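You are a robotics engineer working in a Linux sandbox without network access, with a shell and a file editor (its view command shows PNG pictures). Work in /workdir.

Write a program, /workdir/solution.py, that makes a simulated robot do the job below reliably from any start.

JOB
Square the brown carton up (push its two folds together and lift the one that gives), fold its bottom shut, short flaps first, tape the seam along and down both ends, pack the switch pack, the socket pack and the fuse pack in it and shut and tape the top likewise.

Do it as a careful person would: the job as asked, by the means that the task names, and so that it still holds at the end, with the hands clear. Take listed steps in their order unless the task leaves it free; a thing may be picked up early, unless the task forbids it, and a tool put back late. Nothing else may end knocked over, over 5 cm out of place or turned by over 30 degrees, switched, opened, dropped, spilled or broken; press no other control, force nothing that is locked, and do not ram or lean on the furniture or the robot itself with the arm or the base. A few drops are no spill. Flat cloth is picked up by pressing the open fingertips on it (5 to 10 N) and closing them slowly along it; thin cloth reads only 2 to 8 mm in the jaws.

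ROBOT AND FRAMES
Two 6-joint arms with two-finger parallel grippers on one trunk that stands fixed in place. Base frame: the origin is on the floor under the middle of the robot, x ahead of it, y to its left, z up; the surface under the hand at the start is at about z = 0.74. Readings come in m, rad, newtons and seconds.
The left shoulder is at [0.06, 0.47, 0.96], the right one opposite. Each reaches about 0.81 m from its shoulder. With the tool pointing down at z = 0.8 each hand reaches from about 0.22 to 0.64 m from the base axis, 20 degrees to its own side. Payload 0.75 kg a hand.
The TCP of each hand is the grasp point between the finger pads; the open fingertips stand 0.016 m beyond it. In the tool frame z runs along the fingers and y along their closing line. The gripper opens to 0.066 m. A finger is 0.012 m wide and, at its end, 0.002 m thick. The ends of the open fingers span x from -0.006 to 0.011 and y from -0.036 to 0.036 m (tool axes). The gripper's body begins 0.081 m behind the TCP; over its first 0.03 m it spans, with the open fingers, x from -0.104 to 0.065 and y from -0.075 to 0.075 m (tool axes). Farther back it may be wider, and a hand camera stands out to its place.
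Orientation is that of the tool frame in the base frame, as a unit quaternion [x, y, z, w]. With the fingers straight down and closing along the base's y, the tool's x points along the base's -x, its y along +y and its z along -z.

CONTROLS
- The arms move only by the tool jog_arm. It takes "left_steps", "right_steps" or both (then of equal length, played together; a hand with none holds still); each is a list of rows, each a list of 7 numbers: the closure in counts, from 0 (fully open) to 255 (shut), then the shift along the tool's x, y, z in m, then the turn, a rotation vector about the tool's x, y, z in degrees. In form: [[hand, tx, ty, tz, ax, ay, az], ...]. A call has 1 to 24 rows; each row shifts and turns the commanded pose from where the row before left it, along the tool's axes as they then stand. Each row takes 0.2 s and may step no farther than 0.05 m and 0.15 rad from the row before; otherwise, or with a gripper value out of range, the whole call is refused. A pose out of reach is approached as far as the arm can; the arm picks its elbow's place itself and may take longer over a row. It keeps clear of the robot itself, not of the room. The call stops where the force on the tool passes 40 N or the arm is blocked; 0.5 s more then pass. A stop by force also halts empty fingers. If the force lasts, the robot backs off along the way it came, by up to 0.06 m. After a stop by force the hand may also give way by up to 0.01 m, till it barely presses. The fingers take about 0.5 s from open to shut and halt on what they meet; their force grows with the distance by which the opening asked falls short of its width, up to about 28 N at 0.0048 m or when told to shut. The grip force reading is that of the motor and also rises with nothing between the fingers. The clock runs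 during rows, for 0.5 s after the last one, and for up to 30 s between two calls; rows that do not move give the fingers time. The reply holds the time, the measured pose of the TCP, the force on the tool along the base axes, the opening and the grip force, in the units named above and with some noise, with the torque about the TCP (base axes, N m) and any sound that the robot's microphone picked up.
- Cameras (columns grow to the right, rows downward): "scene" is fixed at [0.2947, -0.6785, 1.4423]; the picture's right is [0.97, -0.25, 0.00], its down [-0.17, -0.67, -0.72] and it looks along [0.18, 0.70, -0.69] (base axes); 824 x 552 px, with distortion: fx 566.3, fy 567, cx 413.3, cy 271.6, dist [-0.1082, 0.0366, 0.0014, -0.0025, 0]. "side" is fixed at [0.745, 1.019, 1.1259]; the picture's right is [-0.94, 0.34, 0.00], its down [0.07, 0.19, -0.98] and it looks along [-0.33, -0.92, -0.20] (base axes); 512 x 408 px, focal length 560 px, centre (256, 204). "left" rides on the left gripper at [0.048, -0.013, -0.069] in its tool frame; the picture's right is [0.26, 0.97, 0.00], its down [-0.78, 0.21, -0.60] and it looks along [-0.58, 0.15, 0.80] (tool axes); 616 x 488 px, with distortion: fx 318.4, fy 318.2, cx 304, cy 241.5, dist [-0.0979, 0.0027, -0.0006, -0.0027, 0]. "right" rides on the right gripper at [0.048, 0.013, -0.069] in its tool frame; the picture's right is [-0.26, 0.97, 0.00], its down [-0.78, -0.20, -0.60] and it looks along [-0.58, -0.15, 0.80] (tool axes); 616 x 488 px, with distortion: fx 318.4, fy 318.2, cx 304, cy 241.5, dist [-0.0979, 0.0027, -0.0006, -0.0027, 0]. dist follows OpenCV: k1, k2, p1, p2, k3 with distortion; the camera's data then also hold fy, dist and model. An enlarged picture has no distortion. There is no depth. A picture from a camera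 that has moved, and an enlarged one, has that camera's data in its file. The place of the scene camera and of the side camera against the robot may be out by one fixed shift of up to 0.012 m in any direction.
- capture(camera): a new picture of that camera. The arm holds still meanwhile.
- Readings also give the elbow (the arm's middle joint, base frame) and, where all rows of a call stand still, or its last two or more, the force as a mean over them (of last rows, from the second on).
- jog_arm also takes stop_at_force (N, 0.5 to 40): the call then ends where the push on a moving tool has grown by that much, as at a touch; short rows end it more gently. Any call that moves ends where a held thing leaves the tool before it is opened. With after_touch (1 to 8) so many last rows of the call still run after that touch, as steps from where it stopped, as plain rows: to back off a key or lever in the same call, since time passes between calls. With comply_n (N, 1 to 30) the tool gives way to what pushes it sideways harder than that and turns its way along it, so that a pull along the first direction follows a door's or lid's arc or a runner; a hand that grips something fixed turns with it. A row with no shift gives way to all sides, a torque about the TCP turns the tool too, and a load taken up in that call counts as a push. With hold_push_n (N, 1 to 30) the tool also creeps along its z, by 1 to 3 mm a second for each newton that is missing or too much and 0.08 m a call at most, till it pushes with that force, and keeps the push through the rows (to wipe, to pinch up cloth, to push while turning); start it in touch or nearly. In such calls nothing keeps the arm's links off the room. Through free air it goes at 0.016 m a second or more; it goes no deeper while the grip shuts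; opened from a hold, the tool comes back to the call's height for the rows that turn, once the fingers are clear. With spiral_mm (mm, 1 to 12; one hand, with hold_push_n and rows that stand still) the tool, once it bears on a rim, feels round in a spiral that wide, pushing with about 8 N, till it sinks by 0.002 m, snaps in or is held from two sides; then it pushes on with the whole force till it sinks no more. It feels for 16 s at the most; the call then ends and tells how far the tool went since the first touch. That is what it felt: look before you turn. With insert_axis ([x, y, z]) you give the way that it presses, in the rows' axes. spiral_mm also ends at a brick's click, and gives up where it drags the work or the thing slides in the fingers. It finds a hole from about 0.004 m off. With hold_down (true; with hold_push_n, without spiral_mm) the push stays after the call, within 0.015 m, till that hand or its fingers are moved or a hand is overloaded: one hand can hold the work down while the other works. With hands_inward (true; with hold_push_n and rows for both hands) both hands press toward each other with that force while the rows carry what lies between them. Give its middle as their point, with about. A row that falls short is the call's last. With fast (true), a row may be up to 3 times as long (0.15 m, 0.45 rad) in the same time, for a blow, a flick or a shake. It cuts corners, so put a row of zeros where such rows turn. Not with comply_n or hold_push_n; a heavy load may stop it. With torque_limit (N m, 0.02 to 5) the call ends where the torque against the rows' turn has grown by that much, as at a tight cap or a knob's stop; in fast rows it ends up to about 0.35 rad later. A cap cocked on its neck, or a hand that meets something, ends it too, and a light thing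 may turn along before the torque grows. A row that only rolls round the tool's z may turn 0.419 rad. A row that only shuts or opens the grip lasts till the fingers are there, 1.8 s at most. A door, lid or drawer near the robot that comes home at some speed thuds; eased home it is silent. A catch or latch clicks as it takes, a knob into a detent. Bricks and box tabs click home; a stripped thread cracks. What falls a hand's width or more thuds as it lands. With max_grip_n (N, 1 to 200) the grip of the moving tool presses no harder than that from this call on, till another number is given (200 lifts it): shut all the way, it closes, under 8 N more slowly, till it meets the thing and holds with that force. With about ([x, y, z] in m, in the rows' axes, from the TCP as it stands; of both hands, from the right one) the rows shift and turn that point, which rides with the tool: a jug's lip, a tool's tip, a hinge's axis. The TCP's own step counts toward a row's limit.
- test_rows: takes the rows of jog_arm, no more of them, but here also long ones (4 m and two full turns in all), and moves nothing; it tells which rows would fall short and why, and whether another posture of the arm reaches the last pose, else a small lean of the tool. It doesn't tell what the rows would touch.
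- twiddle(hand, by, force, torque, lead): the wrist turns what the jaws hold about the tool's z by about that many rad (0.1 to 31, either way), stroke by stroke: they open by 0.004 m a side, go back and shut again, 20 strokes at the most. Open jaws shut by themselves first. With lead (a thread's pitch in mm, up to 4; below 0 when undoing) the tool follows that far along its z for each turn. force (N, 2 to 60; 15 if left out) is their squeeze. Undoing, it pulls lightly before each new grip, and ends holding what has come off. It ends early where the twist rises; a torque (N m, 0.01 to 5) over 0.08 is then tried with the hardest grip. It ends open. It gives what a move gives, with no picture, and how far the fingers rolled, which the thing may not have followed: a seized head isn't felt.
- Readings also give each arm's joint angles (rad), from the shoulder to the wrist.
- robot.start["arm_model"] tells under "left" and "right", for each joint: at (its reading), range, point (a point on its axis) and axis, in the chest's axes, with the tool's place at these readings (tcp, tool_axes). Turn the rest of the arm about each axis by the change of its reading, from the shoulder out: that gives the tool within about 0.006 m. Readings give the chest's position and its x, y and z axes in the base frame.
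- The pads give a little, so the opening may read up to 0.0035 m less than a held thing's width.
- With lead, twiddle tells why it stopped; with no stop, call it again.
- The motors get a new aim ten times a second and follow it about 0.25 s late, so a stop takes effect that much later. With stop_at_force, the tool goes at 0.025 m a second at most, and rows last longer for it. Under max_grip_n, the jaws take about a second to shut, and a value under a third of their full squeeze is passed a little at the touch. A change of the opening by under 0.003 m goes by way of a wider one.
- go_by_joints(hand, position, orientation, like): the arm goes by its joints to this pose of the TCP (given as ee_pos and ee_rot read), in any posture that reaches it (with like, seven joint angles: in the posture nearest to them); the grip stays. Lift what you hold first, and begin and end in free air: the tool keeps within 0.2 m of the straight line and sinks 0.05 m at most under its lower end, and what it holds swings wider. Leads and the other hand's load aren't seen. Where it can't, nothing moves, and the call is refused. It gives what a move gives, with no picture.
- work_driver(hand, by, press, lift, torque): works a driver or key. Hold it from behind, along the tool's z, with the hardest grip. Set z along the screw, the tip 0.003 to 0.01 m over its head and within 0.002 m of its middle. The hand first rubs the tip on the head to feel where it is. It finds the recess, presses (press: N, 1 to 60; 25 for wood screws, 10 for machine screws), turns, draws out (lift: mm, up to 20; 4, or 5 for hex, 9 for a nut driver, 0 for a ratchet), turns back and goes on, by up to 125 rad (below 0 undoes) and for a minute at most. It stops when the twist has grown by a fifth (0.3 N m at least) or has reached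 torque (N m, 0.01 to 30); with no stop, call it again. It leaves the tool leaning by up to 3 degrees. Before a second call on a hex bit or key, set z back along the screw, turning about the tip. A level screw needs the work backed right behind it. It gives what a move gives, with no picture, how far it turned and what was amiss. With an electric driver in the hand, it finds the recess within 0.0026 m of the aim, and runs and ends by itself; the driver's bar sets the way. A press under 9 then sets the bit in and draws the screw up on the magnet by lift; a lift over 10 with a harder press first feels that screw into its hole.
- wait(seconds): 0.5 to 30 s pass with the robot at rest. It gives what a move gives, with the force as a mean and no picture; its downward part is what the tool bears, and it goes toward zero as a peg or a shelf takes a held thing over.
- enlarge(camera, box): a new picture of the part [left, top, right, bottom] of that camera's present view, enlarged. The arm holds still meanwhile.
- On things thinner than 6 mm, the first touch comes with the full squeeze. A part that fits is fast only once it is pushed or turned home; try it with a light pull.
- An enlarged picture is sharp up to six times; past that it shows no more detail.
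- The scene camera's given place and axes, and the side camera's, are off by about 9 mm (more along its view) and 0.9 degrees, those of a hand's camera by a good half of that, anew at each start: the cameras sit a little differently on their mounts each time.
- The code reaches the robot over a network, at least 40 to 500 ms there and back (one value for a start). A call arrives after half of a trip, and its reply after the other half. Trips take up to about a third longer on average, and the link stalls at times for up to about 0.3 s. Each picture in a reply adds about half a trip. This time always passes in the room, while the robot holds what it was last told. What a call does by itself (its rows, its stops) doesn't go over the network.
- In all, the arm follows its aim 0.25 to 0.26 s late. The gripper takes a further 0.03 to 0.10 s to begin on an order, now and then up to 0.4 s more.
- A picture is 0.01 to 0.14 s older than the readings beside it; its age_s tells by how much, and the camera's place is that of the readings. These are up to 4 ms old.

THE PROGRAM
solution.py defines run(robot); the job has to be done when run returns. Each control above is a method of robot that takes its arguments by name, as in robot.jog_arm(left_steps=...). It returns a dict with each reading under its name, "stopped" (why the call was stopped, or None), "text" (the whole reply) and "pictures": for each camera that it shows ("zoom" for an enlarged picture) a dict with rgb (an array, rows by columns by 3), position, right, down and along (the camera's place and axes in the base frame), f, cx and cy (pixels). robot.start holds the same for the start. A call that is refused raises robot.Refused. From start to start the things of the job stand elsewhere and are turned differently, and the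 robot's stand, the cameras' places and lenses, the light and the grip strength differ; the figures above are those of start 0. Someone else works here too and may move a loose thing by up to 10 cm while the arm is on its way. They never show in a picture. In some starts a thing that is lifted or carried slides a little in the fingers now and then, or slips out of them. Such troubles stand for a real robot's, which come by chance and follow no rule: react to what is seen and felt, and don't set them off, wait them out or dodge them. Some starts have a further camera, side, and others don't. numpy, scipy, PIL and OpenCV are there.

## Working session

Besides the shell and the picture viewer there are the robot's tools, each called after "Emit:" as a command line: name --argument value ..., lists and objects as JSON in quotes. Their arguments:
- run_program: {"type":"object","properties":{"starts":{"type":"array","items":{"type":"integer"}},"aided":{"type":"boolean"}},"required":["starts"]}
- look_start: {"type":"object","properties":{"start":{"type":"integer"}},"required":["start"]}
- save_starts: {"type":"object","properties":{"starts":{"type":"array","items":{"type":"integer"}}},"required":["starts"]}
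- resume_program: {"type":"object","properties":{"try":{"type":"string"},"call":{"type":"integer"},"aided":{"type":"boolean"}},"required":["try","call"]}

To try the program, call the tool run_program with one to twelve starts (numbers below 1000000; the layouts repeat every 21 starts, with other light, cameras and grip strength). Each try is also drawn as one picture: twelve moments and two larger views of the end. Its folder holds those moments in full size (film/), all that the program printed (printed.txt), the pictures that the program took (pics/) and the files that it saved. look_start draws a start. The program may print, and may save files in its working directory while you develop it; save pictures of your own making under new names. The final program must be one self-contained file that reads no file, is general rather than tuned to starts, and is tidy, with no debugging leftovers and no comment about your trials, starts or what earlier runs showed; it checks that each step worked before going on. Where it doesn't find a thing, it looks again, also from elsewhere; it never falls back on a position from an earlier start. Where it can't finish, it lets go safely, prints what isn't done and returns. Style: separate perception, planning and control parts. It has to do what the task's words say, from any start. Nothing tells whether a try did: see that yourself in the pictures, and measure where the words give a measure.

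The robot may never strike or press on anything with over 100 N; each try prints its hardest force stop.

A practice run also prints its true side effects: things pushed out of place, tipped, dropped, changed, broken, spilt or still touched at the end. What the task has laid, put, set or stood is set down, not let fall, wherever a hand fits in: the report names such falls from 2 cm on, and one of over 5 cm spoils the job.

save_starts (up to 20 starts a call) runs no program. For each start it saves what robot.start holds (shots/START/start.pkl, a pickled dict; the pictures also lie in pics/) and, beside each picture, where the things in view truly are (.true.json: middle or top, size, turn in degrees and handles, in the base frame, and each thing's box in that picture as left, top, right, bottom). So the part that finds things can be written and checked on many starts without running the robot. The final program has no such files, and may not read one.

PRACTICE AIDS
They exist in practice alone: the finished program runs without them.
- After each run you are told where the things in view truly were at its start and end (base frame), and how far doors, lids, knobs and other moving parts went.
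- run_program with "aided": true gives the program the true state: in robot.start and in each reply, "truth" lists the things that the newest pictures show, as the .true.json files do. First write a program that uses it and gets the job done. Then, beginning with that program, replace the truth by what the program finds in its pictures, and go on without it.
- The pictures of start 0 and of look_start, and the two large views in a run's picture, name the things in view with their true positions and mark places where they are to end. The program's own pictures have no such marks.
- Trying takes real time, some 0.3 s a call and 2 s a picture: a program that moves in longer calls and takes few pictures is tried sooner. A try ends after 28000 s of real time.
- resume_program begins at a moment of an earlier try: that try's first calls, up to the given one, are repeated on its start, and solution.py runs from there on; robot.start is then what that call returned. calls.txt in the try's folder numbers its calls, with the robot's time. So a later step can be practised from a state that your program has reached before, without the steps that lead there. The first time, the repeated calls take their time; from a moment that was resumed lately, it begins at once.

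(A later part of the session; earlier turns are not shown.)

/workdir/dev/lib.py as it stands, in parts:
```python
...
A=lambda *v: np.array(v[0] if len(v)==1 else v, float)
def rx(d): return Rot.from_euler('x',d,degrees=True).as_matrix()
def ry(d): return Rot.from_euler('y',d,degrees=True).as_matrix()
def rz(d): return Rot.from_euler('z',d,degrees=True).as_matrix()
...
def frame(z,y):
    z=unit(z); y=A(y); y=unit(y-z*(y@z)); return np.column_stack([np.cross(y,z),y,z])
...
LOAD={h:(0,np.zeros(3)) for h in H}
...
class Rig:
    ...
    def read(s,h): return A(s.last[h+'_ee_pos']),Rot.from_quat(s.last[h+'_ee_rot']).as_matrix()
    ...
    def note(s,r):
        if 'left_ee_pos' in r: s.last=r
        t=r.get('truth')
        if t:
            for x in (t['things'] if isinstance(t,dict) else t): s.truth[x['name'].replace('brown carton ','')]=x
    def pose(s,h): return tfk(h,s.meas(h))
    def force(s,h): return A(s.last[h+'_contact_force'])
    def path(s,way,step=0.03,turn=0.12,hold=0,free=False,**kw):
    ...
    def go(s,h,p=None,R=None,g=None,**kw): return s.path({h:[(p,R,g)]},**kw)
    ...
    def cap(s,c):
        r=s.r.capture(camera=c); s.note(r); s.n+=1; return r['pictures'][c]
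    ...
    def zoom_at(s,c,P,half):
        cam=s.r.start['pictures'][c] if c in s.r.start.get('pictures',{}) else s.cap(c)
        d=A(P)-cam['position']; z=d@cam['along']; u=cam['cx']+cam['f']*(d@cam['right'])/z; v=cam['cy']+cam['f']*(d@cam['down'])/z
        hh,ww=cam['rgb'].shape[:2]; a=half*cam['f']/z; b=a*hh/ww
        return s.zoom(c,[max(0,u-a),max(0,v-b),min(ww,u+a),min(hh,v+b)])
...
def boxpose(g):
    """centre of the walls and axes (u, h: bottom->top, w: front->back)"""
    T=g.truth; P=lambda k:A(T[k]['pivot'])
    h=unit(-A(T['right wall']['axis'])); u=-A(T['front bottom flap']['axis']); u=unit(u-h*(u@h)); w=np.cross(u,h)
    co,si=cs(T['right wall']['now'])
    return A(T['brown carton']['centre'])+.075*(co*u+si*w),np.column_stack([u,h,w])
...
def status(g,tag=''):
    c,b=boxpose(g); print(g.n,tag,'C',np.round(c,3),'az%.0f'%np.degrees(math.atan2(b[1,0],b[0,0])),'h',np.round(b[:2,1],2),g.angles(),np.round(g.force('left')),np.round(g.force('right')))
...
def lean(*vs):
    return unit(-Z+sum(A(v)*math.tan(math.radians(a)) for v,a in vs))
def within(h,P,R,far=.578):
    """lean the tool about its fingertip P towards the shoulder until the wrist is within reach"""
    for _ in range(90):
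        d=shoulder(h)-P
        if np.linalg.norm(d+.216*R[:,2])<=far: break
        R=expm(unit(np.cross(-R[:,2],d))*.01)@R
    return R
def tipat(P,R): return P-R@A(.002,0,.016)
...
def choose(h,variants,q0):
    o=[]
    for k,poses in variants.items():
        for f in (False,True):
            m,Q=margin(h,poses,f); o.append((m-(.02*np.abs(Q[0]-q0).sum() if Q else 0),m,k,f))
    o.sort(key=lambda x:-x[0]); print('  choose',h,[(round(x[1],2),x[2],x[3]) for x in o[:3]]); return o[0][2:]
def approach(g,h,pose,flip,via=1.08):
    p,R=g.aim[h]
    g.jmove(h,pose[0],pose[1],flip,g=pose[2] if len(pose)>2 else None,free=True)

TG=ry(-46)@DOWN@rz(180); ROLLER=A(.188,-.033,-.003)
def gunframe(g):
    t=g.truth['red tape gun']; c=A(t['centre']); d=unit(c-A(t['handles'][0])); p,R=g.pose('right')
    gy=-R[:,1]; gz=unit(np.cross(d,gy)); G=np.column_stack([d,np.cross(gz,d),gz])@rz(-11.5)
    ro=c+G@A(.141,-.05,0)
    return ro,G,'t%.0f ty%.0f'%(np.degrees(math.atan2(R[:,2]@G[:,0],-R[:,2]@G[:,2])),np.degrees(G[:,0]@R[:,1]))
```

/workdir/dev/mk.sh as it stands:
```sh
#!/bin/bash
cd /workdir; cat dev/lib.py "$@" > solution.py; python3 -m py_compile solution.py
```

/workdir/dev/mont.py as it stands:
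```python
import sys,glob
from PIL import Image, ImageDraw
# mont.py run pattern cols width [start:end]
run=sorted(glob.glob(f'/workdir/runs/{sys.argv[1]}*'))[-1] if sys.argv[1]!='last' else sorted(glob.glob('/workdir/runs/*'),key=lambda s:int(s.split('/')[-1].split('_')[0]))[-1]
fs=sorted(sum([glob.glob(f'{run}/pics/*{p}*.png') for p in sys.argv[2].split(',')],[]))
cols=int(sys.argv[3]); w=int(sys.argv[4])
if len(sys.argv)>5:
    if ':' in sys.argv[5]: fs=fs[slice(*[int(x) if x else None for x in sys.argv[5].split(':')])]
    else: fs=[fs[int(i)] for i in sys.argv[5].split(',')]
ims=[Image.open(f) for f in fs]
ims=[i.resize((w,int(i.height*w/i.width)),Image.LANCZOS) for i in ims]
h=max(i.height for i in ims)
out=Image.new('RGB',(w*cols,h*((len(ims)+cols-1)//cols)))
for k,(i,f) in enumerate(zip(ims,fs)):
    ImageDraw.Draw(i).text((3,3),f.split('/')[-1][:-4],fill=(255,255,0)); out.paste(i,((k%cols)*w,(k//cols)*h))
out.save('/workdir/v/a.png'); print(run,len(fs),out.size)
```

View /workdir/v/a.png

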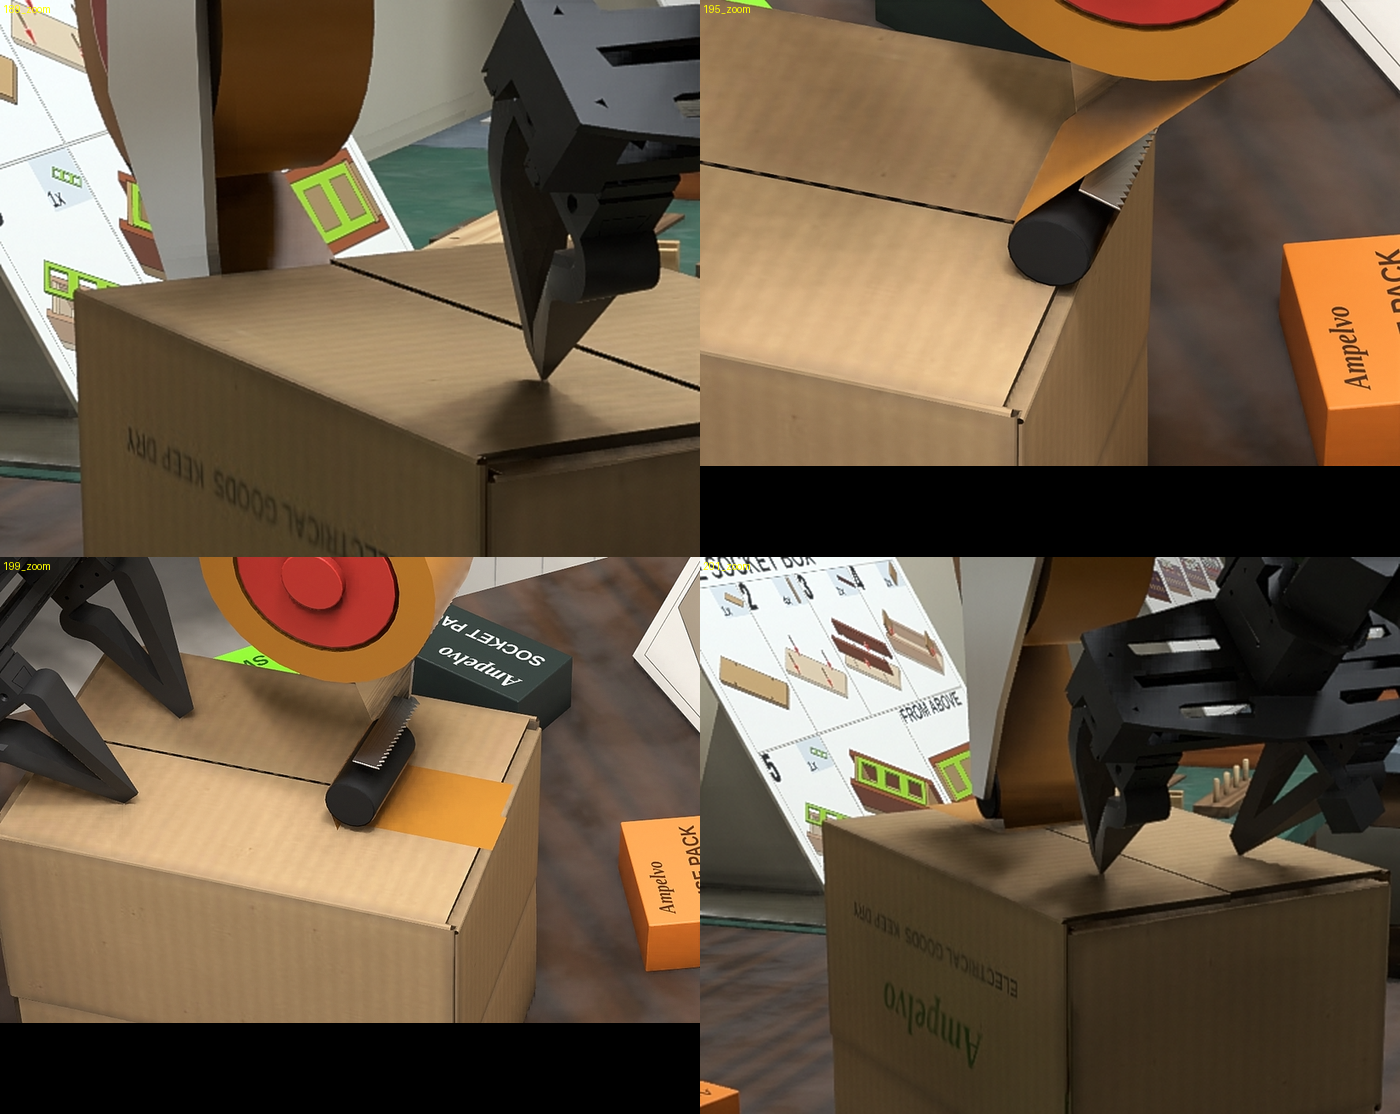

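```bash
cd /workdir
cat > dev/e33.py <<'E'
def heard(g):
    t=g.last['text']; return t[t.index('heard'):].split('\n')[0] if 'heard' in t else ''
def run(robot):
    LOAD['right']=(.55,A(0,0,.2)+TG.T@A(.075,0,0))
    g=Rig(robot); g.cap('side'); g.cap('scene'); status(g)
    C,B=boxpose(g); u=B[:,0]; w=np.cross(Z,u); az=np.degrees(math.atan2(u[1],u[0])); top=C+.053*Z
    def gpose(a,z,pit):
        Gm=rz(az)@ry(pit)@rx(90); return top+a*u+z*Z-Gm@ROLLER,Gm@TG
    def st(tag):
        ro,G,tx=gunframe(g); c,b=boxpose(g); d=ro-c-.053*Z
        print(g.n,tag,'ro',np.round(1000*A(d@u,d@w,d[2])),tx,'C',np.round(1000*A((c-C)@u,(c-C)@w)),'%.0f'%g.truth['back bottom flap']['now'],np.round(g.force('left')),np.round(g.force('right')),heard(g))
    def gun(*ks,**kw): g.path({'right':[gpose(*k) for k in ks]},**kw); st(ks[-1])
    def lp(sy,a,z):
        R=frame(lean((u,48)),sy*w); return tipat(top+a*u+z*Z,R),R,0
    sy,f=choose('left',{sy:[lp(sy,-.075,.08),lp(sy,-.075,-.02)] for sy in(1,-1)},g.q['left'])
    approach(g,'left',lp(sy,-.075,.08),f); g.go('left',*lp(sy,-.075,-.02),step=.012); st('hold')
    gun((.16,.03,85),free=True); gun((.14,-.045,85),free=True)
    gun((.10,-.045,85),step=.004); gun((.10,-.03,85),step=.004); gun((.10,-.015,85),step=.004); gun((.10,-.002,85),step=.004)
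    gun((.105,.005,83),(.10,.003,80),step=.004); gun((.05,.0,80),step=.008); g.zoom_at('scene',top+.11*u,.1)
    gun((.02,.0,80),step=.008)
    g.go('left',*lp(sy,-.09,.02),step=.01); st('left up'); g.go('left',*lp(sy,-.2,.1)); g.go('left',A(.3,.25,1.08)); st('left away')
    gun((-.04,.0,65),step=.008); gun((-.095,.0,48),step=.008); g.zoom_at('scene',top,.16)
E
dev/mk.sh dev/e33.py
```

```text
(no output)
```

Emit:
resume_program --try "048_start19" --call 137 --aided true

```text
start 19: the program ran to its end; ended at 327 s after 24 calls; force stops 0; side effects: pk gun is still touched; picture: runs/050_start19/film.png
truly, at the start (base frame, m): brown carton middle [0.363, -0.089, 0.742], turned -87.0 degrees; switch pack middle [0.452, 0.159, 0.757], turned -175.0 degrees; brown carton inside top [0.318, -0.091, 0.818], turned -87.0 degrees; socket pack middle [0.61, 0.132, 0.759], turned 118.0 degrees; fuse pack middle [0.63, -0.096, 0.757], turned 72.0 degrees; brown carton back wall middle [0.371, -0.238, 0.751], turned to 178.0 degrees (shut 90.0, open 0.0); brown carton right wall middle [0.373, -0.274, 0.744], turned to 2.0 degrees (shut 90.0, open 0.0); brown carton back bottom flap middle [0.282, -0.243, 0.751], turned to 0.0 degrees (shut 90.0, open 0.0); brown carton back top flap middle [0.46, -0.234, 0.751], turned to 0.0 degrees (shut 90.0, open 0.0); brown carton right bottom flap middle [0.288, -0.278, 0.744], turned to -0.0 degrees (shut 90.0, open 0.0); brown carton right top flap middle [0.458, -0.269, 0.744], turned to -0.0 degrees (shut 90.0, open 0.0); brown carton left wall middle [0.361, -0.054, 0.748], turned to 2.0 degrees (shut 90.0, open 0.0); brown carton front bottom flap middle [0.274, -0.094, 0.742], turned to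 0.0 degrees (shut 90.0, open 0.0); brown carton front top flap middle [0.452, -0.084, 0.742], turned to 0.0 degrees (shut 90.0, open 0.0); brown carton left bottom flap middle [0.276, -0.058, 0.748], turned to 0.0 degrees (shut 90.0, open 0.0); brown carton left top flap middle [0.446, -0.049, 0.748], turned to 0.0 degrees (shut 90.0, open 0.0)
truly, at the end (base frame, m): brown carton middle [0.351, -0.156, 0.866], turned -41.0 degrees; switch pack middle [0.452, 0.159, 0.757], turned -175.0 degrees; brown carton inside top [0.402, -0.098, 0.911], turned -41.0 degrees; socket pack middle [0.61, 0.132, 0.759], turned 118.0 degrees; fuse pack middle [0.63, -0.096, 0.757], turned 72.0 degrees; red tape gun middle [0.29, 0.004, 1.07], turned -39.0 degrees; brown carton left bottom flap middle [0.346, -0.047, 0.913], turned to 89.6 degrees (shut 90.0, open 0.0); brown carton left wall middle [0.316, -0.023, 0.866], turned to 91.6 degrees (shut 90.0, open 0.0); brown carton back bottom flap middle [0.424, -0.066, 0.918], turned to 88.7 degrees (shut 90.0, open 0.0); brown carton front bottom flap middle [0.376, -0.127, 0.918], turned to 89.2 degrees (shut 90.0, open 0.0); brown carton back wall middle [0.449, -0.037, 0.866], turned to 88.4 degrees (shut 90.0, open 0.0); brown carton right bottom flap middle [0.455, -0.146, 0.913], turned to 89.7 degrees (shut 90.0, open 0.0); brown carton left top flap middle [0.317, -0.023, 0.782], turned to 1.1 degrees (shut 90.0, open 0.0); brown carton back top flap middle [0.449, -0.037, 0.778], turned to -0.0 degrees (shut 90.0, open 0.0); brown carton front top flap middle [0.351, -0.155, 0.778], turned to 0.5 degrees (shut 90.0, open 0.0); brown carton right wall middle [0.484, -0.17, 0.866], turned to 91.6 degrees (shut 90.0,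 open 0.0)
truly, parts that move: brown carton back wall turns from 90 (shut) to 0 (open) degrees: 178 at the start, 88.3 to 178 on the way, 88.4 at the end; brown carton right wall turns from 90 (shut) to 0 (open) degrees: 2 at the start, 2 to 91.7 on the way, 91.6 at the end; brown carton back bottom flap turns from 90 (shut) to 0 (open) degrees: 0 at the start, 0 to 90.3 on the way, 88.7 at the end; brown carton back top flap turns from 90 (shut) to 0 (open) degrees: 0 at the start, -0.4 to 0 on the way, -0 at the end; brown carton right bottom flap turns from 90 (shut) to 0 (open) degrees: -0 at the start, -0 to 90 on the way, 89.7 at the end; brown carton right top flap turns from 90 (shut) to 0 (open) degrees: -0 at the start, -1.2 to -0 on the way, -1.2 at the end; brown carton left wall turns from 90 (shut) to 0 (open) degrees: 2 at the start, 2 to 91.7 on the way, 91.6 at the end; brown carton front bottom flap turns from 90 (shut) to 0 (open) degrees: 0 at the start, 0 to 90.3 on the way, 89.2 at the end
2  C [ 0.399 -0.098  0.866] az-41 h [-0. -0.] bbf=53 fbf=52 ftf=1 lbf=88 ltf=1 rbf=88 rtf=-1 rw=92 [ 2. -2.  1.] [-9. -4. -8.]
  choose left [(0.4, 1, False), (0.4, -1, False), (0.4, -1, True)]
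  settle left [-1. -1.  1.] [-1. -1. -1.]
5 hold ro [180.   8.  41.] t47 ty1 C [0. 0.] 90 [-0. -1. 16.] [-9. -3. -9.] 
  settle right [ 1.  6. -4.] [ 3.  1. -3.]
7 (0.16, 0.03, 85) ro [159.   9.  34.] t47 ty2 C [0. 0.] 90 [ 1. -1. 16.] [13.  6.  1.] 
8 (0.14, -0.045, 85) ro [141.   7. -41.] t47 ty1 C [0. 0.] 90 [-1. -1. 15.] [11.  6. -4.] 
9 (0.1, -0.045, 85) ro [123.   6. -39.] t47 ty1 C [0. 0.] 90 [ 0. -0. 16.] [14.  3. -2.] 
10 (0.1, -0.03, 85) ro [122.   6. -26.] t47 ty1 C [0. 0.] 90 [ 1. -1. 16.] [  4.  -3. -10.] 
11 (0.1, -0.015, 85) ro [123.   7. -12.] t47 ty0 C [0. 0.] 90 [ 0. -0. 15.] [  5.  -2. -10.] 
12 (0.1, -0.002, 85) ro [117.   8.   6.] t47 ty0 C [0. 0.] 90 [ 0. -1. 15.] [ 1. -1. -8.] 
13 (0.1, 0.003, 80) ro [104.  12.  13.] t47 ty0 C [0. 0.] 90 [ 0. -0. 15.] [9. 5. 2.] 
14 (0.05, 0.0, 80) ro [53. 13. 13.] t47 ty1 C [0. 0.] 90 [-0.  0. 15.] [9. 7. 2.] 
17 (0.02, 0.0, 80) ro [24. 11. 13.] t47 ty0 C [0. 0.] 90 [-1.  0. 16.] [7. 6. 2.] 
18 left up ro [24. 12. 14.] t47 ty1 C [0. 0.] 90 [ 4. -8. -2.] [8. 6. 2.] heard: rip
20 left away ro [24. 12. 14.] t47 ty1 C [0. 0.] 90 [ 2. -4.  2.] [ 5.  3. -1.] 
21 (-0.04, 0.0, 65) ro [-37.  11.  14.] t47 ty0 C [0. 0.] 89 [ 3. -5.  2.] [-1. -8. -4.] heard: rip, rip
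22 (-0.095, 0.0, 48) ro [-91.   9.  13.] t47 ty0 C [0. 0.] 89 [ 1. -4.  1.] [ -0. -11.  -4.] heard: rip, rip
```

```bash
cd /workdir; python3 dev/mont.py last zoom 2 700 -2:
```

```text
/workdir/runs/050_start19 2 (1400, 466)
```

View /workdir/v/a.png

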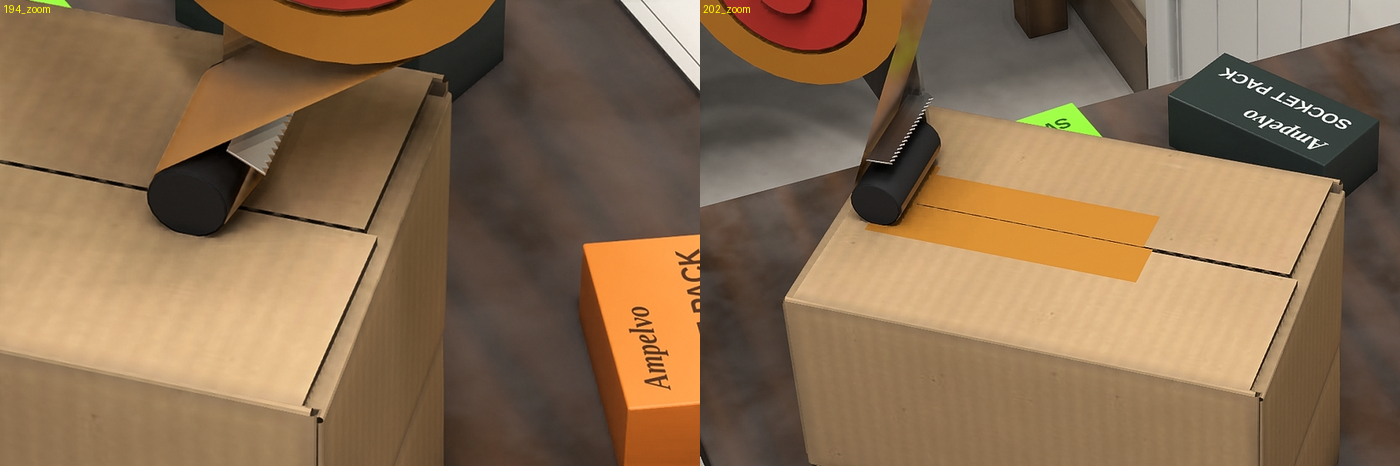

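```bash
cd /workdir
python3 - <<'E'
s=open('dev/e33.py').read()
s=s[:s.index("    gun((.16,.03,85)")]
s=s.replace("return top+a*u+z*Z-Gm@ROLLER","return top+a*u+z*Z+off-Gm@ROLLER").replace("    def gpose","    off=np.zeros(3)\n    def gpose")
s+='''    gun((.16,.03,85),free=True); gun((.14,-.05,85),free=True)
    ro,G,tx=gunframe(g); off-=w*((ro-top)@w); print(np.round(G.T@np.column_stack([u,w,Z]),2))
    def wait(t): g.note(robot.wait(seconds=t)); st('wait')
    gun((.098,-.05,85),step=.004); wait(4); gun((.098,-.035,85),step=.002); g.zoom_at('scene',top+.11*u,.08)
    gun((.098,-.035,100),step=.002,turn=.05); wait(4); gun((.098,-.02,100),step=.002); g.zoom_at('scene',top+.11*u,.08)
    gun((.085,-.02,100),step=.002); wait(4); gun((.085,-.005,100),step=.002); g.zoom_at('scene',top+.11*u,.08)
    gun((.105,.005,83),(.10,.003,70),step=.004); wait(3); gun((.07,.0,70),step=.004); g.zoom_at('scene',top+.11*u,.08)
'''
open('dev/e34.py','w').write(s)
E
dev/mk.sh dev/e34.py
```

```text
(no output)
```

Emit:
resume_program --try "048_start19" --call 137 --aided true

```text
start 19: the program ran to its end; ended at 349 s after 30 calls; force stops 0; side effects: pk carton back bottom is still touched; pk carton front bottom is still touched; pk gun is still touched; picture: runs/051_start19/film.png
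truly, at the start (base frame, m): brown carton middle [0.363, -0.089, 0.742], turned -87.0 degrees; switch pack middle [0.452, 0.159, 0.757], turned -175.0 degrees; brown carton inside top [0.318, -0.091, 0.818], turned -87.0 degrees; socket pack middle [0.61, 0.132, 0.759], turned 118.0 degrees; fuse pack middle [0.63, -0.096, 0.757], turned 72.0 degrees; brown carton back wall middle [0.371, -0.238, 0.751], turned to 178.0 degrees (shut 90.0, open 0.0); brown carton right wall middle [0.373, -0.274, 0.744], turned to 2.0 degrees (shut 90.0, open 0.0); brown carton back bottom flap middle [0.282, -0.243, 0.751], turned to 0.0 degrees (shut 90.0, open 0.0); brown carton back top flap middle [0.46, -0.234, 0.751], turned to 0.0 degrees (shut 90.0, open 0.0); brown carton right bottom flap middle [0.288, -0.278, 0.744], turned to -0.0 degrees (shut 90.0, open 0.0); brown carton right top flap middle [0.458, -0.269, 0.744], turned to -0.0 degrees (shut 90.0, open 0.0); brown carton left wall middle [0.361, -0.054, 0.748], turned to 2.0 degrees (shut 90.0, open 0.0); brown carton front bottom flap middle [0.274, -0.094, 0.742], turned to 0.0 degrees (shut 90.0, open 0.0); brown carton front top flap middle [0.452, -0.084, 0.742], turned to 0.0 degrees (shut 90.0, open 0.0); brown carton left bottom flap middle [0.276, -0.058, 0.748], turned to 0.0 degrees (shut 90.0, open 0.0); brown carton left top flap middle [0.446, -0.049, 0.748], turned to 0.0 degrees (shut 90.0, open 0.0)
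truly, at the end (base frame, m): brown carton middle [0.35, -0.156, 0.866], turned -41.0 degrees; switch pack middle [0.452, 0.159, 0.757], turned -175.0 degrees; brown carton inside top [0.401, -0.098, 0.911], turned -41.0 degrees; socket pack middle [0.61, 0.132, 0.759], turned 118.0 degrees; fuse pack middle [0.63, -0.096, 0.757], turned 72.0 degrees; brown carton left bottom flap middle [0.345, -0.047, 0.913], turned to 90.0 degrees (shut 90.0, open 0.0); red tape gun middle [0.455, -0.15, 1.081], turned -33.0 degrees; brown carton left wall middle [0.316, -0.023, 0.866], turned to 91.6 degrees (shut 90.0, open 0.0); brown carton front bottom flap middle [0.375, -0.127, 0.917], turned to 90.3 degrees (shut 90.0, open 0.0); brown carton back bottom flap middle [0.423, -0.066, 0.917], turned to 90.3 degrees (shut 90.0, open 0.0); brown carton back wall middle [0.449, -0.038, 0.866], turned to 88.4 degrees (shut 90.0, open 0.0); brown carton right bottom flap middle [0.454, -0.146, 0.913], turned to 90.0 degrees (shut 90.0, open 0.0); brown carton left top flap middle [0.316, -0.023, 0.781], turned to 1.0 degrees (shut 90.0, open 0.0); brown carton front top flap middle [0.351, -0.155, 0.778], turned to 0.9 degrees (shut 90.0, open 0.0); brown carton back top flap middle [0.449, -0.038, 0.778], turned to -0.3 degrees (shut 90.0, open 0.0); brown carton right wall middle [0.483, -0.171, 0.866], turned to 91.6 degrees (shut 90.0, open 0.0)
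truly, parts that move: brown carton back wall turns from 90 (shut) to 0 (open) degrees: 178 at the start, 88.3 to 178 on the way, 88.4 at the end; brown carton right wall turns from 90 (shut) to 0 (open) degrees: 2 at the start, 2 to 91.7 on the way, 91.6 at the end; brown carton back bottom flap turns from 90 (shut) to 0 (open) degrees: 0 at the start, 0 to 90.3 on the way, 90.3 at the end; brown carton back top flap turns from 90 (shut) to 0 (open) degrees: 0 at the start, -0.4 to 0 on the way, -0.3 at the end; brown carton right bottom flap turns from 90 (shut) to 0 (open) degrees: -0 at the start, -0 to 90 on the way, 90 at the end; brown carton right top flap turns from 90 (shut) to 0 (open) degrees: -0 at the start, -1.2 to -0 on the way, -1.2 at the end; brown carton left wall turns from 90 (shut) to 0 (open) degrees: 2 at the start, 2 to 91.7 on the way, 91.6 at the end; brown carton front bottom flap turns from 90 (shut) to 0 (open) degrees: 0 at the start, 0 to 90.3 on the way, 90.3 at the end
2  C [ 0.399 -0.098  0.866] az-41 h [-0. -0.] bbf=53 fbf=52 ftf=1 lbf=88 ltf=1 rbf=88 rtf=-1 rw=92 [ 2. -2.  1.] [-9. -4. -8.]
  choose left [(0.4, 1, False), (0.4, -1, False), (0.4, -1, True)]
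  settle left [-1. -0.  2.] [ 0. -1. -2.]
5 hold ro [180.   8.  41.] t47 ty1 C [0. 0.] 90 [ 0. -1. 16.] [-10.  -4.  -9.] 
  settle right [ 1.  5. -4.] [ 2.  1. -3.]
7 (0.16, 0.03, 85) ro [160.  10.  34.] t47 ty1 C [0. 0.] 90 [ 0.  0. 16.] [13.  5.  0.] 
  settle right [ 2.  1. -6.] [ 1.  2. -3.]
9 (0.14, -0.05, 85) ro [140.   7. -46.] t47 ty1 C [0. 0.] 90 [-2.  3. 15.] [ 1.  2. -9.] 
[[ 0.07  0.01 -1.  ]
 [ 1.    0.    0.07]
 [ 0.   -1.   -0.01]]
10 (0.098, -0.05, 85) ro [124.   0. -44.] t48 ty0 C [0. 0.] 90 [-1.  3. 14.] [14.  2. -1.] 
10 wait ro [124.  -0. -44.] t48 ty0 C [0. 0.] 90 [-1.  2. 14.] [12.  1. -3.] heard: rip
11 (0.098, -0.035, 85) ro [125.   1. -31.] t48 ty-1 C [0. 0.] 90 [-1.  3. 14.] [  4.  -2. -10.] heard: rip
15 (0.098, -0.035, 100) ro [124.  -1. -31.] t48 ty-1 C [0. 0.] 90 [-2.  2. 14.] [-6. -4. -6.] 
15 wait ro [123.   2. -30.] t48 ty-0 C [0. 0.] 90 [-1.  2. 14.] [-6. -3. -6.] 
16 (0.098, -0.02, 100) ro [125.  -0. -17.] t48 ty-1 C [-1. -1.] 90 [-1.  1. 15.] [  2.  -2. -10.] 
19 (0.085, -0.02, 100) ro [125.  -1. -18.] t48 ty-1 C [-1. -1.] 90 [-2.  2. 15.] [16. -1. -2.] heard: rip
19 wait ro [125.   1. -19.] t48 ty-2 C [-1. -1.] 90 [-2.  1. 15.] [14. -2. -2.] 
20 (0.085, -0.005, 100) ro [124.  -0.  -5.] t48 ty-2 C [-1.  0.] 90 [-2.  1. 15.] [ 4. -5. -9.] 
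23 (0.1, 0.003, 70) ro [114.   5.  12.] t48 ty-0 C [-1. -1.] 90 [-1. -0. 15.] [9. 6. 1.] 
23 wait ro [114.   7.  12.] t49 ty-0 C [-1. -1.] 90 [-0.  1. 14.] [8. 5. 1.] 
24 (0.07, 0.0, 70) ro [80.  7. 13.] t48 ty-0 C [-1. -1.] 90 [-0.  1. 15.] [8. 5. 2.]
```

```bash
cd /workdir; python3 dev/mont.py last zoom 2 600 -4:
```

```text
/workdir/runs/051_start19 4 (1200, 798)
```

View /workdir/v/a.png

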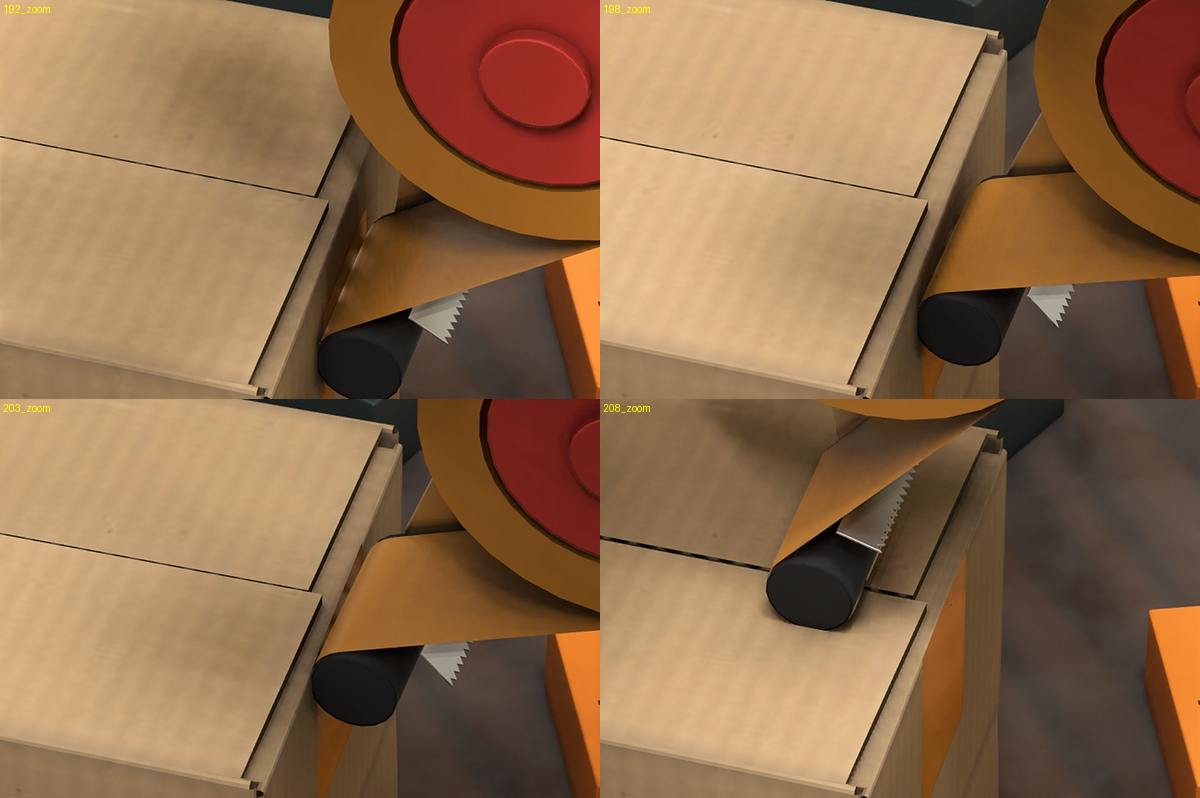

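```bash
cd /workdir
python3 - <<'E'
s=open('dev/e34.py').read()
s=s[:s.index("    gun((.098,-.05,85)")]
s+='''    gun((.098,-.05,85),step=.004); wait(1); wait(1); wait(1); gun((.098,-.03,85),step=.003); gun((.098,-.008,85),step=.003)
    off-=w*.005
    gun((.098,-.003,85),(.092,-.004,80),(.085,-.004,75),step=.002); gun((.07,-.004,70),step=.003); gun((.055,-.004,70),step=.003);  g.zoom_at('scene',top+.1*u,.08)
    wait(1); wait(1); wait(1); gun((.03,-.004,70),step=.003); g.zoom_at('scene',top+.1*u,.08)
'''
open('dev/e35.py','w').write(s)
E
dev/mk.sh dev/e35.py
```

```text
(no output)
```

Emit:
resume_program --try "048_start19" --call 137 --aided true

```text
start 19: the program ran to its end; ended at 335 s after 27 calls; force stops 0; side effects: pk carton back bottom is still touched; pk carton front bottom is still touched; pk gun is still touched; picture: runs/052_start19/film.png
truly, at the start (base frame, m): brown carton middle [0.363, -0.089, 0.742], turned -87.0 degrees; switch pack middle [0.452, 0.159, 0.757], turned -175.0 degrees; brown carton inside top [0.318, -0.091, 0.818], turned -87.0 degrees; socket pack middle [0.61, 0.132, 0.759], turned 118.0 degrees; fuse pack middle [0.63, -0.096, 0.757], turned 72.0 degrees; brown carton back wall middle [0.371, -0.238, 0.751], turned to 178.0 degrees (shut 90.0, open 0.0); brown carton right wall middle [0.373, -0.274, 0.744], turned to 2.0 degrees (shut 90.0, open 0.0); brown carton back bottom flap middle [0.282, -0.243, 0.751], turned to 0.0 degrees (shut 90.0, open 0.0); brown carton back top flap middle [0.46, -0.234, 0.751], turned to 0.0 degrees (shut 90.0, open 0.0); brown carton right bottom flap middle [0.288, -0.278, 0.744], turned to -0.0 degrees (shut 90.0, open 0.0); brown carton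 right top flap middle [0.458, -0.269, 0.744], turned to -0.0 degrees (shut 90.0, open 0.0); brown carton left wall middle [0.361, -0.054, 0.748], turned to 2.0 degrees (shut 90.0, open 0.0); brown carton front bottom flap middle [0.274, -0.094, 0.742], turned to 0.0 degrees (shut 90.0, open 0.0); brown carton front top flap middle [0.452, -0.084, 0.742], turned to 0.0 degrees (shut 90.0, open 0.0); brown carton left bottom flap middle [0.276, -0.058, 0.748], turned to 0.0 degrees (shut 90.0, open 0.0); brown carton left top flap middle [0.446, -0.049, 0.748], turned to 0.0 degrees (shut 90.0, open 0.0)
truly, at the end (base frame, m): brown carton middle [0.351, -0.156, 0.866], turned -41.0 degrees; switch pack middle [0.452, 0.159, 0.757], turned -175.0 degrees; brown carton inside top [0.401, -0.098, 0.911], turned -41.0 degrees; socket pack middle [0.61, 0.132, 0.759], turned 118.0 degrees; fuse pack middle [0.63, -0.096, 0.757], turned 72.0 degrees; brown carton left bottom flap middle [0.345, -0.047, 0.913], turned to 90.0 degrees (shut 90.0, open 0.0); red tape gun middle [0.421, -0.125, 1.081], turned -34.0 degrees; brown carton left wall middle [0.316, -0.023, 0.866], turned to 91.6 degrees (shut 90.0, open 0.0); brown carton front bottom flap middle [0.376, -0.127, 0.917], turned to 90.3 degrees (shut 90.0, open 0.0); brown carton back bottom flap middle [0.424, -0.066, 0.917], turned to 90.3 degrees (shut 90.0, open 0.0); brown carton back wall middle [0.449, -0.038, 0.866], turned to 88.4 degrees (shut 90.0, open 0.0); brown carton right bottom flap middle [0.454, -0.146, 0.913], turned to 90.0 degrees (shut 90.0, open 0.0); brown carton left top flap middle [0.316, -0.023, 0.781], turned to 1.1 degrees (shut 90.0, open 0.0); brown carton front top flap middle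 [0.351, -0.155, 0.778], turned to 0.8 degrees (shut 90.0, open 0.0); brown carton back top flap middle [0.449, -0.038, 0.778], turned to -0.3 degrees (shut 90.0, open 0.0); brown carton right wall middle [0.484, -0.171, 0.866], turned to 91.6 degrees (shut 90.0, open 0.0)
truly, parts that move: brown carton back wall turns from 90 (shut) to 0 (open) degrees: 178 at the start, 88.3 to 178 on the way, 88.4 at the end; brown carton right wall turns from 90 (shut) to 0 (open) degrees: 2 at the start, 2 to 91.7 on the way, 91.6 at the end; brown carton back bottom flap turns from 90 (shut) to 0 (open) degrees: 0 at the start, 0 to 90.3 on the way, 90.3 at the end; brown carton back top flap turns from 90 (shut) to 0 (open) degrees: 0 at the start, -0.4 to 0 on the way, -0.3 at the end; brown carton right bottom flap turns from 90 (shut) to 0 (open) degrees: -0 at the start, -0 to 90 on the way, 90 at the end; brown carton right top flap turns from 90 (shut) to 0 (open) degrees: -0 at the start, -1.2 to -0 on the way, -1.2 at the end; brown carton left wall turns from 90 (shut) to 0 (open) degrees: 2 at the start, 2 to 91.7 on the way, 91.6 at the end; brown carton front bottom flap turns from 90 (shut) to 0 (open) degrees: 0 at the start, 0 to 90.3 on the way, 90.3 at the end
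2  C [ 0.399 -0.098  0.866] az-41 h [-0. -0.] bbf=53 fbf=52 ftf=1 lbf=88 ltf=1 rbf=88 rtf=-1 rw=92 [ 2. -2.  1.] [-9. -4. -8.]
  choose left [(0.4, 1, False), (0.4, -1, False), (0.4, -1, True)]
  settle left [-1. -0.  2.] [-0. -1. -2.]
5 hold ro [180.   8.  41.] t47 ty1 C [0. 0.] 90 [ 0. -2. 16.] [-10.  -4.  -9.] 
  settle right [ 1.  5. -4.] [ 2.  2. -3.]
7 (0.16, 0.03, 85) ro [161.   9.  34.] t47 ty1 C [0. 0.] 90 [-1. -1. 17.] [12.  7.  1.] 
  settle right [ 2.  0. -4.] [ 2. -0. -4.]
9 (0.14, -0.05, 85) ro [140.   8. -47.] t47 ty2 C [0. 0.] 90 [ 0.  0. 17.] [ 8.  3. -4.] 
[[ 0.06  0.01 -1.  ]
 [ 1.   -0.    0.06]
 [-0.   -1.   -0.01]]
10 (0.098, -0.05, 85) ro [125.   0. -44.] t48 ty-0 C [0. 0.] 90 [ 1. -0. 16.] [13.  3. -1.] heard: rip
10 wait ro [123.  -2. -44.] t47 ty0 C [0. 0.] 90 [ 0.  0. 16.] [14.  3. -2.] 
10 wait ro [124.  -1. -44.] t47 ty-0 C [0. 0.] 90 [-0. -0. 16.] [13.  2. -3.] 
10 wait ro [124.  -1. -44.] t47 ty-0 C [0. 0.] 90 [ 0.  0. 16.] [11.  1. -2.] 
11 (0.098, -0.03, 85) ro [123.  -0. -26.] t48 ty-0 C [0. 0.] 90 [-0.  0. 16.] [  4.  -4. -10.] heard: rip
12 (0.098, -0.008, 85) ro [123.  -0.  -4.] t48 ty-0 C [0. 0.] 90 [-0.  0. 16.] [ 5. -3. -9.] heard: rip
14 (0.085, -0.004, 75) ro [93.  3. 13.] t48 ty-0 C [0. 0.] 90 [-0.  0. 16.] [6. 4. 2.] 
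15 (0.07, -0.004, 70) ro [75. -3. 13.] t47 ty-0 C [0. 0.] 90 [-1.  0. 16.] [5. 3. 1.] heard: rip
16 (0.055, -0.004, 70) ro [64.  1. 13.] t47 ty-0 C [0. 0.] 90 [-0.  1. 16.] [-3. -7. -2.] heard: rip
18 wait ro [62.  3. 13.] t48 ty0 C [0. 0.] 90 [-0. -1. 15.] [-3. -6. -3.] 
18 wait ro [62.  3. 13.] t48 ty0 C [0. 0.] 90 [-0. -0. 17.] [-2. -6. -1.] 
18 wait ro [63.  2. 13.] t47 ty-0 C [0. 0.] 90 [-0.  1. 16.] [-1. -5. -1.] 
19 (0.03, -0.004, 70) ro [41.  2. 13.] t48 ty-1 C [0. 0.] 90 [-0. -0. 14.] [-2. -7. -2.] heard: rip
```

```bash
cd /workdir; python3 dev/mont.py last zoom 2 600 -2:
```

```text
/workdir/runs/052_start19 2 (1200, 399)
```

View /workdir/v/a.png

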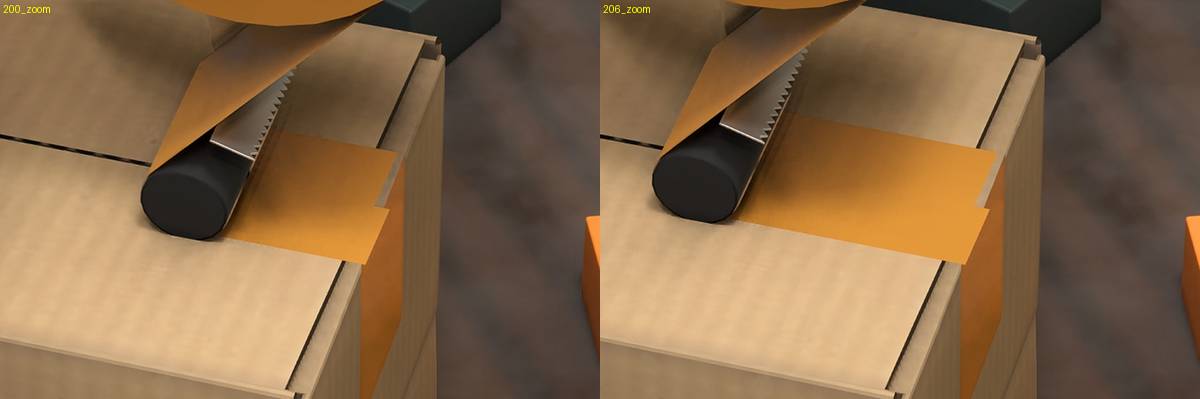

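```bash
cd /workdir
python3 - <<'E'
s=open('dev/e33.py').read()
s=s[:s.index("    sy,f=choose")]
s=s.replace("return top+a*u+z*Z-Gm@ROLLER","return top+a*u+z*Z+off-Gm@ROLLER").replace("    def gpose","    off=-.011*w\n    def gpose")
s+='''    sy=np.sign(g.pose('left')[1][:,1]@w)
    g.go('left',*lp(sy,-.09,.03),step=.01,free=True); st('left up'); g.go('left',*lp(sy,-.2,.1)); g.go('left',A(.36,.2,1.05)); st('left away')
    g.go('right',g.aim['right'][0]+.012*Z,free=True)
    gun((.03,-.004,70),step=.003); gun((0,-.004,65),step=.004); gun((-.03,-.004,60),step=.004); gun((-.06,-.004,52),step=.004); gun((-.09,-.004,45),step=.004);  gun((-.105,-.004,42),step=.004)
    def l2(z):
        P=top+.02*u+.055*w+z*Z; R=within('left',P,frame(lean((u,35),(-w,25)),u)); 
        if R[:,0]@w>0: R=R@rz(180)
        return tipat(P,R),R,255
    sy,f=choose('left',{1:[l2(.07),l2(-.025)]},g.q['left'])
    approach(g,'left',l2(.06),f); g.go('left',*l2(-.025),step=.012); st('hold'); g.zoom_at('scene',top-.05*u,.22)
    gun((-.115,-.002,40),(-.12,-.01,38),(-.105,-.02,36),step=.002); gun((-.098,-.03,35),step=.003); gun((-.098,-.045,35),step=.003); gun((-.098,-.06,35),step=.003); g.zoom_at('side',top-.12*u,.12)
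    gun((-.11,-.06,62),step=.003,turn=.05); g.zoom_at('side',top-.12*u,.12)
    gun((-.17,-.05,62),step=.006); gun((-.19,.06,50)); g.go('left',*l2(.08)); g.zoom_at('side',top-.05*u,.18); g.zoom_at('scene',top,.18)
'''
open('dev/e36.py','w').write(s)
E
dev/mk.sh dev/e36.py; tail -3 runs/052_start19/calls.txt
```

```text
162 333.4 s jog_arm
163 333.7 s capture
164 334.2 s enlarge
```

Emit:
resume_program --try "052_start19" --call 162 --aided true

```text
start 19: the program ran to its end; ended at 399 s after 36 calls; force stops 0; side effects: pk gun is still touched; picture: runs/053_start19/film.png
truly, at the start (base frame, m): brown carton middle [0.363, -0.089, 0.742], turned -87.0 degrees; switch pack middle [0.452, 0.159, 0.757], turned -175.0 degrees; brown carton inside top [0.318, -0.091, 0.818], turned -87.0 degrees; socket pack middle [0.61, 0.132, 0.759], turned 118.0 degrees; fuse pack middle [0.63, -0.096, 0.757], turned 72.0 degrees; brown carton back wall middle [0.371, -0.238, 0.751], turned to 178.0 degrees (shut 90.0, open 0.0); brown carton right wall middle [0.373, -0.274, 0.744], turned to 2.0 degrees (shut 90.0, open 0.0); brown carton back bottom flap middle [0.282, -0.243, 0.751], turned to 0.0 degrees (shut 90.0, open 0.0); brown carton back top flap middle [0.46, -0.234, 0.751], turned to 0.0 degrees (shut 90.0, open 0.0); brown carton right bottom flap middle [0.288, -0.278, 0.744], turned to -0.0 degrees (shut 90.0, open 0.0); brown carton right top flap middle [0.458, -0.269, 0.744], turned to -0.0 degrees (shut 90.0, open 0.0); brown carton left wall middle [0.361, -0.054, 0.748], turned to 2.0 degrees (shut 90.0, open 0.0); brown carton front bottom flap middle [0.274, -0.094, 0.742], turned to 0.0 degrees (shut 90.0, open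 0.0); brown carton front top flap middle [0.452, -0.084, 0.742], turned to 0.0 degrees (shut 90.0, open 0.0); brown carton left bottom flap middle [0.276, -0.058, 0.748], turned to 0.0 degrees (shut 90.0, open 0.0); brown carton left top flap middle [0.446, -0.049, 0.748], turned to 0.0 degrees (shut 90.0, open 0.0)
truly, at the end (base frame, m): brown carton middle [0.352, -0.158, 0.866], turned -40.0 degrees; switch pack middle [0.452, 0.159, 0.757], turned -175.0 degrees; brown carton inside top [0.402, -0.099, 0.911], turned -40.0 degrees; socket pack middle [0.61, 0.132, 0.759], turned 118.0 degrees; fuse pack middle [0.63, -0.096, 0.757], turned 72.0 degrees; red tape gun middle [0.212, 0.057, 1.122], turned -38.0 degrees; brown carton back bottom flap middle [0.423, -0.067, 0.917], turned to 90.2 degrees (shut 90.0, open 0.0); brown carton right bottom flap middle [0.456, -0.147, 0.913], turned to 89.9 degrees (shut 90.0, open 0.0); brown carton front bottom flap middle [0.377, -0.129, 0.917], turned to 90.2 degrees (shut 90.0, open 0.0); brown carton left bottom flap middle [0.345, -0.049, 0.913], turned to 89.9 degrees (shut 90.0, open 0.0); brown carton back wall middle [0.448, -0.038, 0.866], turned to 88.4 degrees (shut 90.0, open 0.0); brown carton right wall middle [0.485, -0.17, 0.866], turned to 91.6 degrees (shut 90.0, open 0.0); brown carton left wall middle [0.315, -0.025, 0.866], turned to 91.6 degrees (shut 90.0, open 0.0); brown carton back top flap middle [0.448, -0.038, 0.778], turned to 0.0 degrees (shut 90.0, open 0.0); brown carton right top flap middle [0.486, -0.171, 0.782], turned to -1.1 degrees (shut 90.0, open 0.0); brown carton left top flap middle [0.315, -0.026, 0.782], turned to 1.0 degrees (shut 90.0, open 0.0)
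truly, parts that move: brown carton back wall turns from 90 (shut) to 0 (open) degrees: 178 at the start, 88.3 to 178 on the way, 88.4 at the end; brown carton right wall turns from 90 (shut) to 0 (open) degrees: 2 at the start, 2 to 91.7 on the way, 91.6 at the end; brown carton back bottom flap turns from 90 (shut) to 0 (open) degrees: 0 at the start, 0 to 90.3 on the way, 90.2 at the end; brown carton back top flap turns from 90 (shut) to 0 (open) degrees: 0 at the start, -1 to 0 on the way, 0 at the end; brown carton right bottom flap turns from 90 (shut) to 0 (open) degrees: -0 at the start, -0 to 90 on the way, 89.9 at the end; brown carton right top flap turns from 90 (shut) to 0 (open) degrees: -0 at the start, -1.2 to -0 on the way, -1.1 at the end; brown carton left wall turns from 90 (shut) to 0 (open) degrees: 2 at the start, 2 to 91.7 on the way, 91.6 at the end; brown carton front bottom flap turns from 90 (shut) to 0 (open) degrees: 0 at the start, 0 to 90.3 on the way, 90.2 at the end
2  C [ 0.399 -0.098  0.866] az-41 h [-0. -0.] bbf=90 fbf=90 ftf=1 lbf=90 ltf=1 rbf=90 rtf=-1 rw=92 [ 0. -0. 16.] [-2. -8. -2.]
  settle left [ -2.   4. -23.] [ 1. -1. -2.]
4 left up ro [37.  2. 13.] t48 ty-0 C [0. 0.] 90 [ 1. -1. -4.] [-1. -7. -2.] 
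6 left away ro [37.  2. 13.] t47 ty-0 C [0. 0.] 90 [ 4. -5.  1.] [-1. -5. -2.] 
  settle right [-3.  1. -5.] [ 0.  1. -1.]
9 (0.03, -0.004, 70) ro [33.  4. 13.] t47 ty1 C [0. 0.] 90 [ 2. -4.  0.] [ 0. -1.  4.] heard: rip
10 (0, -0.004, 65) ro [ 5.  3. 12.] t47 ty1 C [0. 0.] 90 [ 3. -4.  0.] [-1. -8. -1.] heard: rip
11 (-0.03, -0.004, 60) ro [-23.   4.  12.] t48 ty0 C [0. 0.] 90 [ 1. -4.  0.] [ 0. -8. -1.] heard: rip, rip
12 (-0.06, -0.004, 52) ro [-54.   2.  12.] t47 ty1 C [0. 0.] 90 [ 2. -3.  0.] [  0. -10.  -2.] heard: rip
13 (-0.09, -0.004, 45) ro [-83.  -2.  12.] t47 ty0 C [0. 0.] 90 [ 2. -2.  0.] [  0. -11.  -2.] heard: rip, rip
14 (-0.105, -0.004, 42) ro [-101.   -1.   11.] t47 ty1 C [0. 0.] 90 [ 2. -3. -0.] [  1. -12.  -2.] heard: rip
  choose left [(0.4, 1, False), (np.float64(0.36), 1, True)]
16 hold ro [-105.    1.   11.] t47 ty1 C [ 3. -1.] 90 [-0.  2. 17.] [ 1. -7. -1.] 
20 (-0.105, -0.02, 36) ro [-129.   -2.  -22.] t47 ty3 C [ 5. -2.] 90 [-0.  1. 14.] [-3. 10. -2.] 
21 (-0.098, -0.03, 35) ro [-127.   -1.  -37.] t48 ty4 C [ 4. -3.] 90 [-1.  1. 14.] [-4.  4.  1.] heard: rip
22 (-0.098, -0.045, 35) ro [-128.   -3.  -51.] t47 ty4 C [ 5. -3.] 90 [-1.  1. 13.] [-4.  4. -0.] heard: rip
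23 (-0.098, -0.06, 35) ro [-128.   -1.  -66.] t48 ty4 C [ 5. -3.] 90 [-1.  0. 13.] [-4.  5.  0.] 
27 (-0.11, -0.06, 62) ro [-143.   -4.  -57.] t46 ty4 C [ 5. -3.] 90 [-2.  0. 14.] [-2. 13. -1.] 
30 (-0.17, -0.05, 62) ro [-183.   -2.  -48.] t47 ty4 C [ 5. -3.] 90 [-2.  0. 13.] [ -0. -13.  -7.] 
31 (-0.19, 0.06, 50) ro [-205.   -2.   60.] t47 ty4 C [ 5. -3.] 90 [-1.  1. 13.] [ 1. -2. -4.] heard: snap
```

```bash
cd /workdir; python3 dev/mont.py last zoom 3 560 -5:
```

```text
/workdir/runs/053_start19 5 (1680, 892)
```

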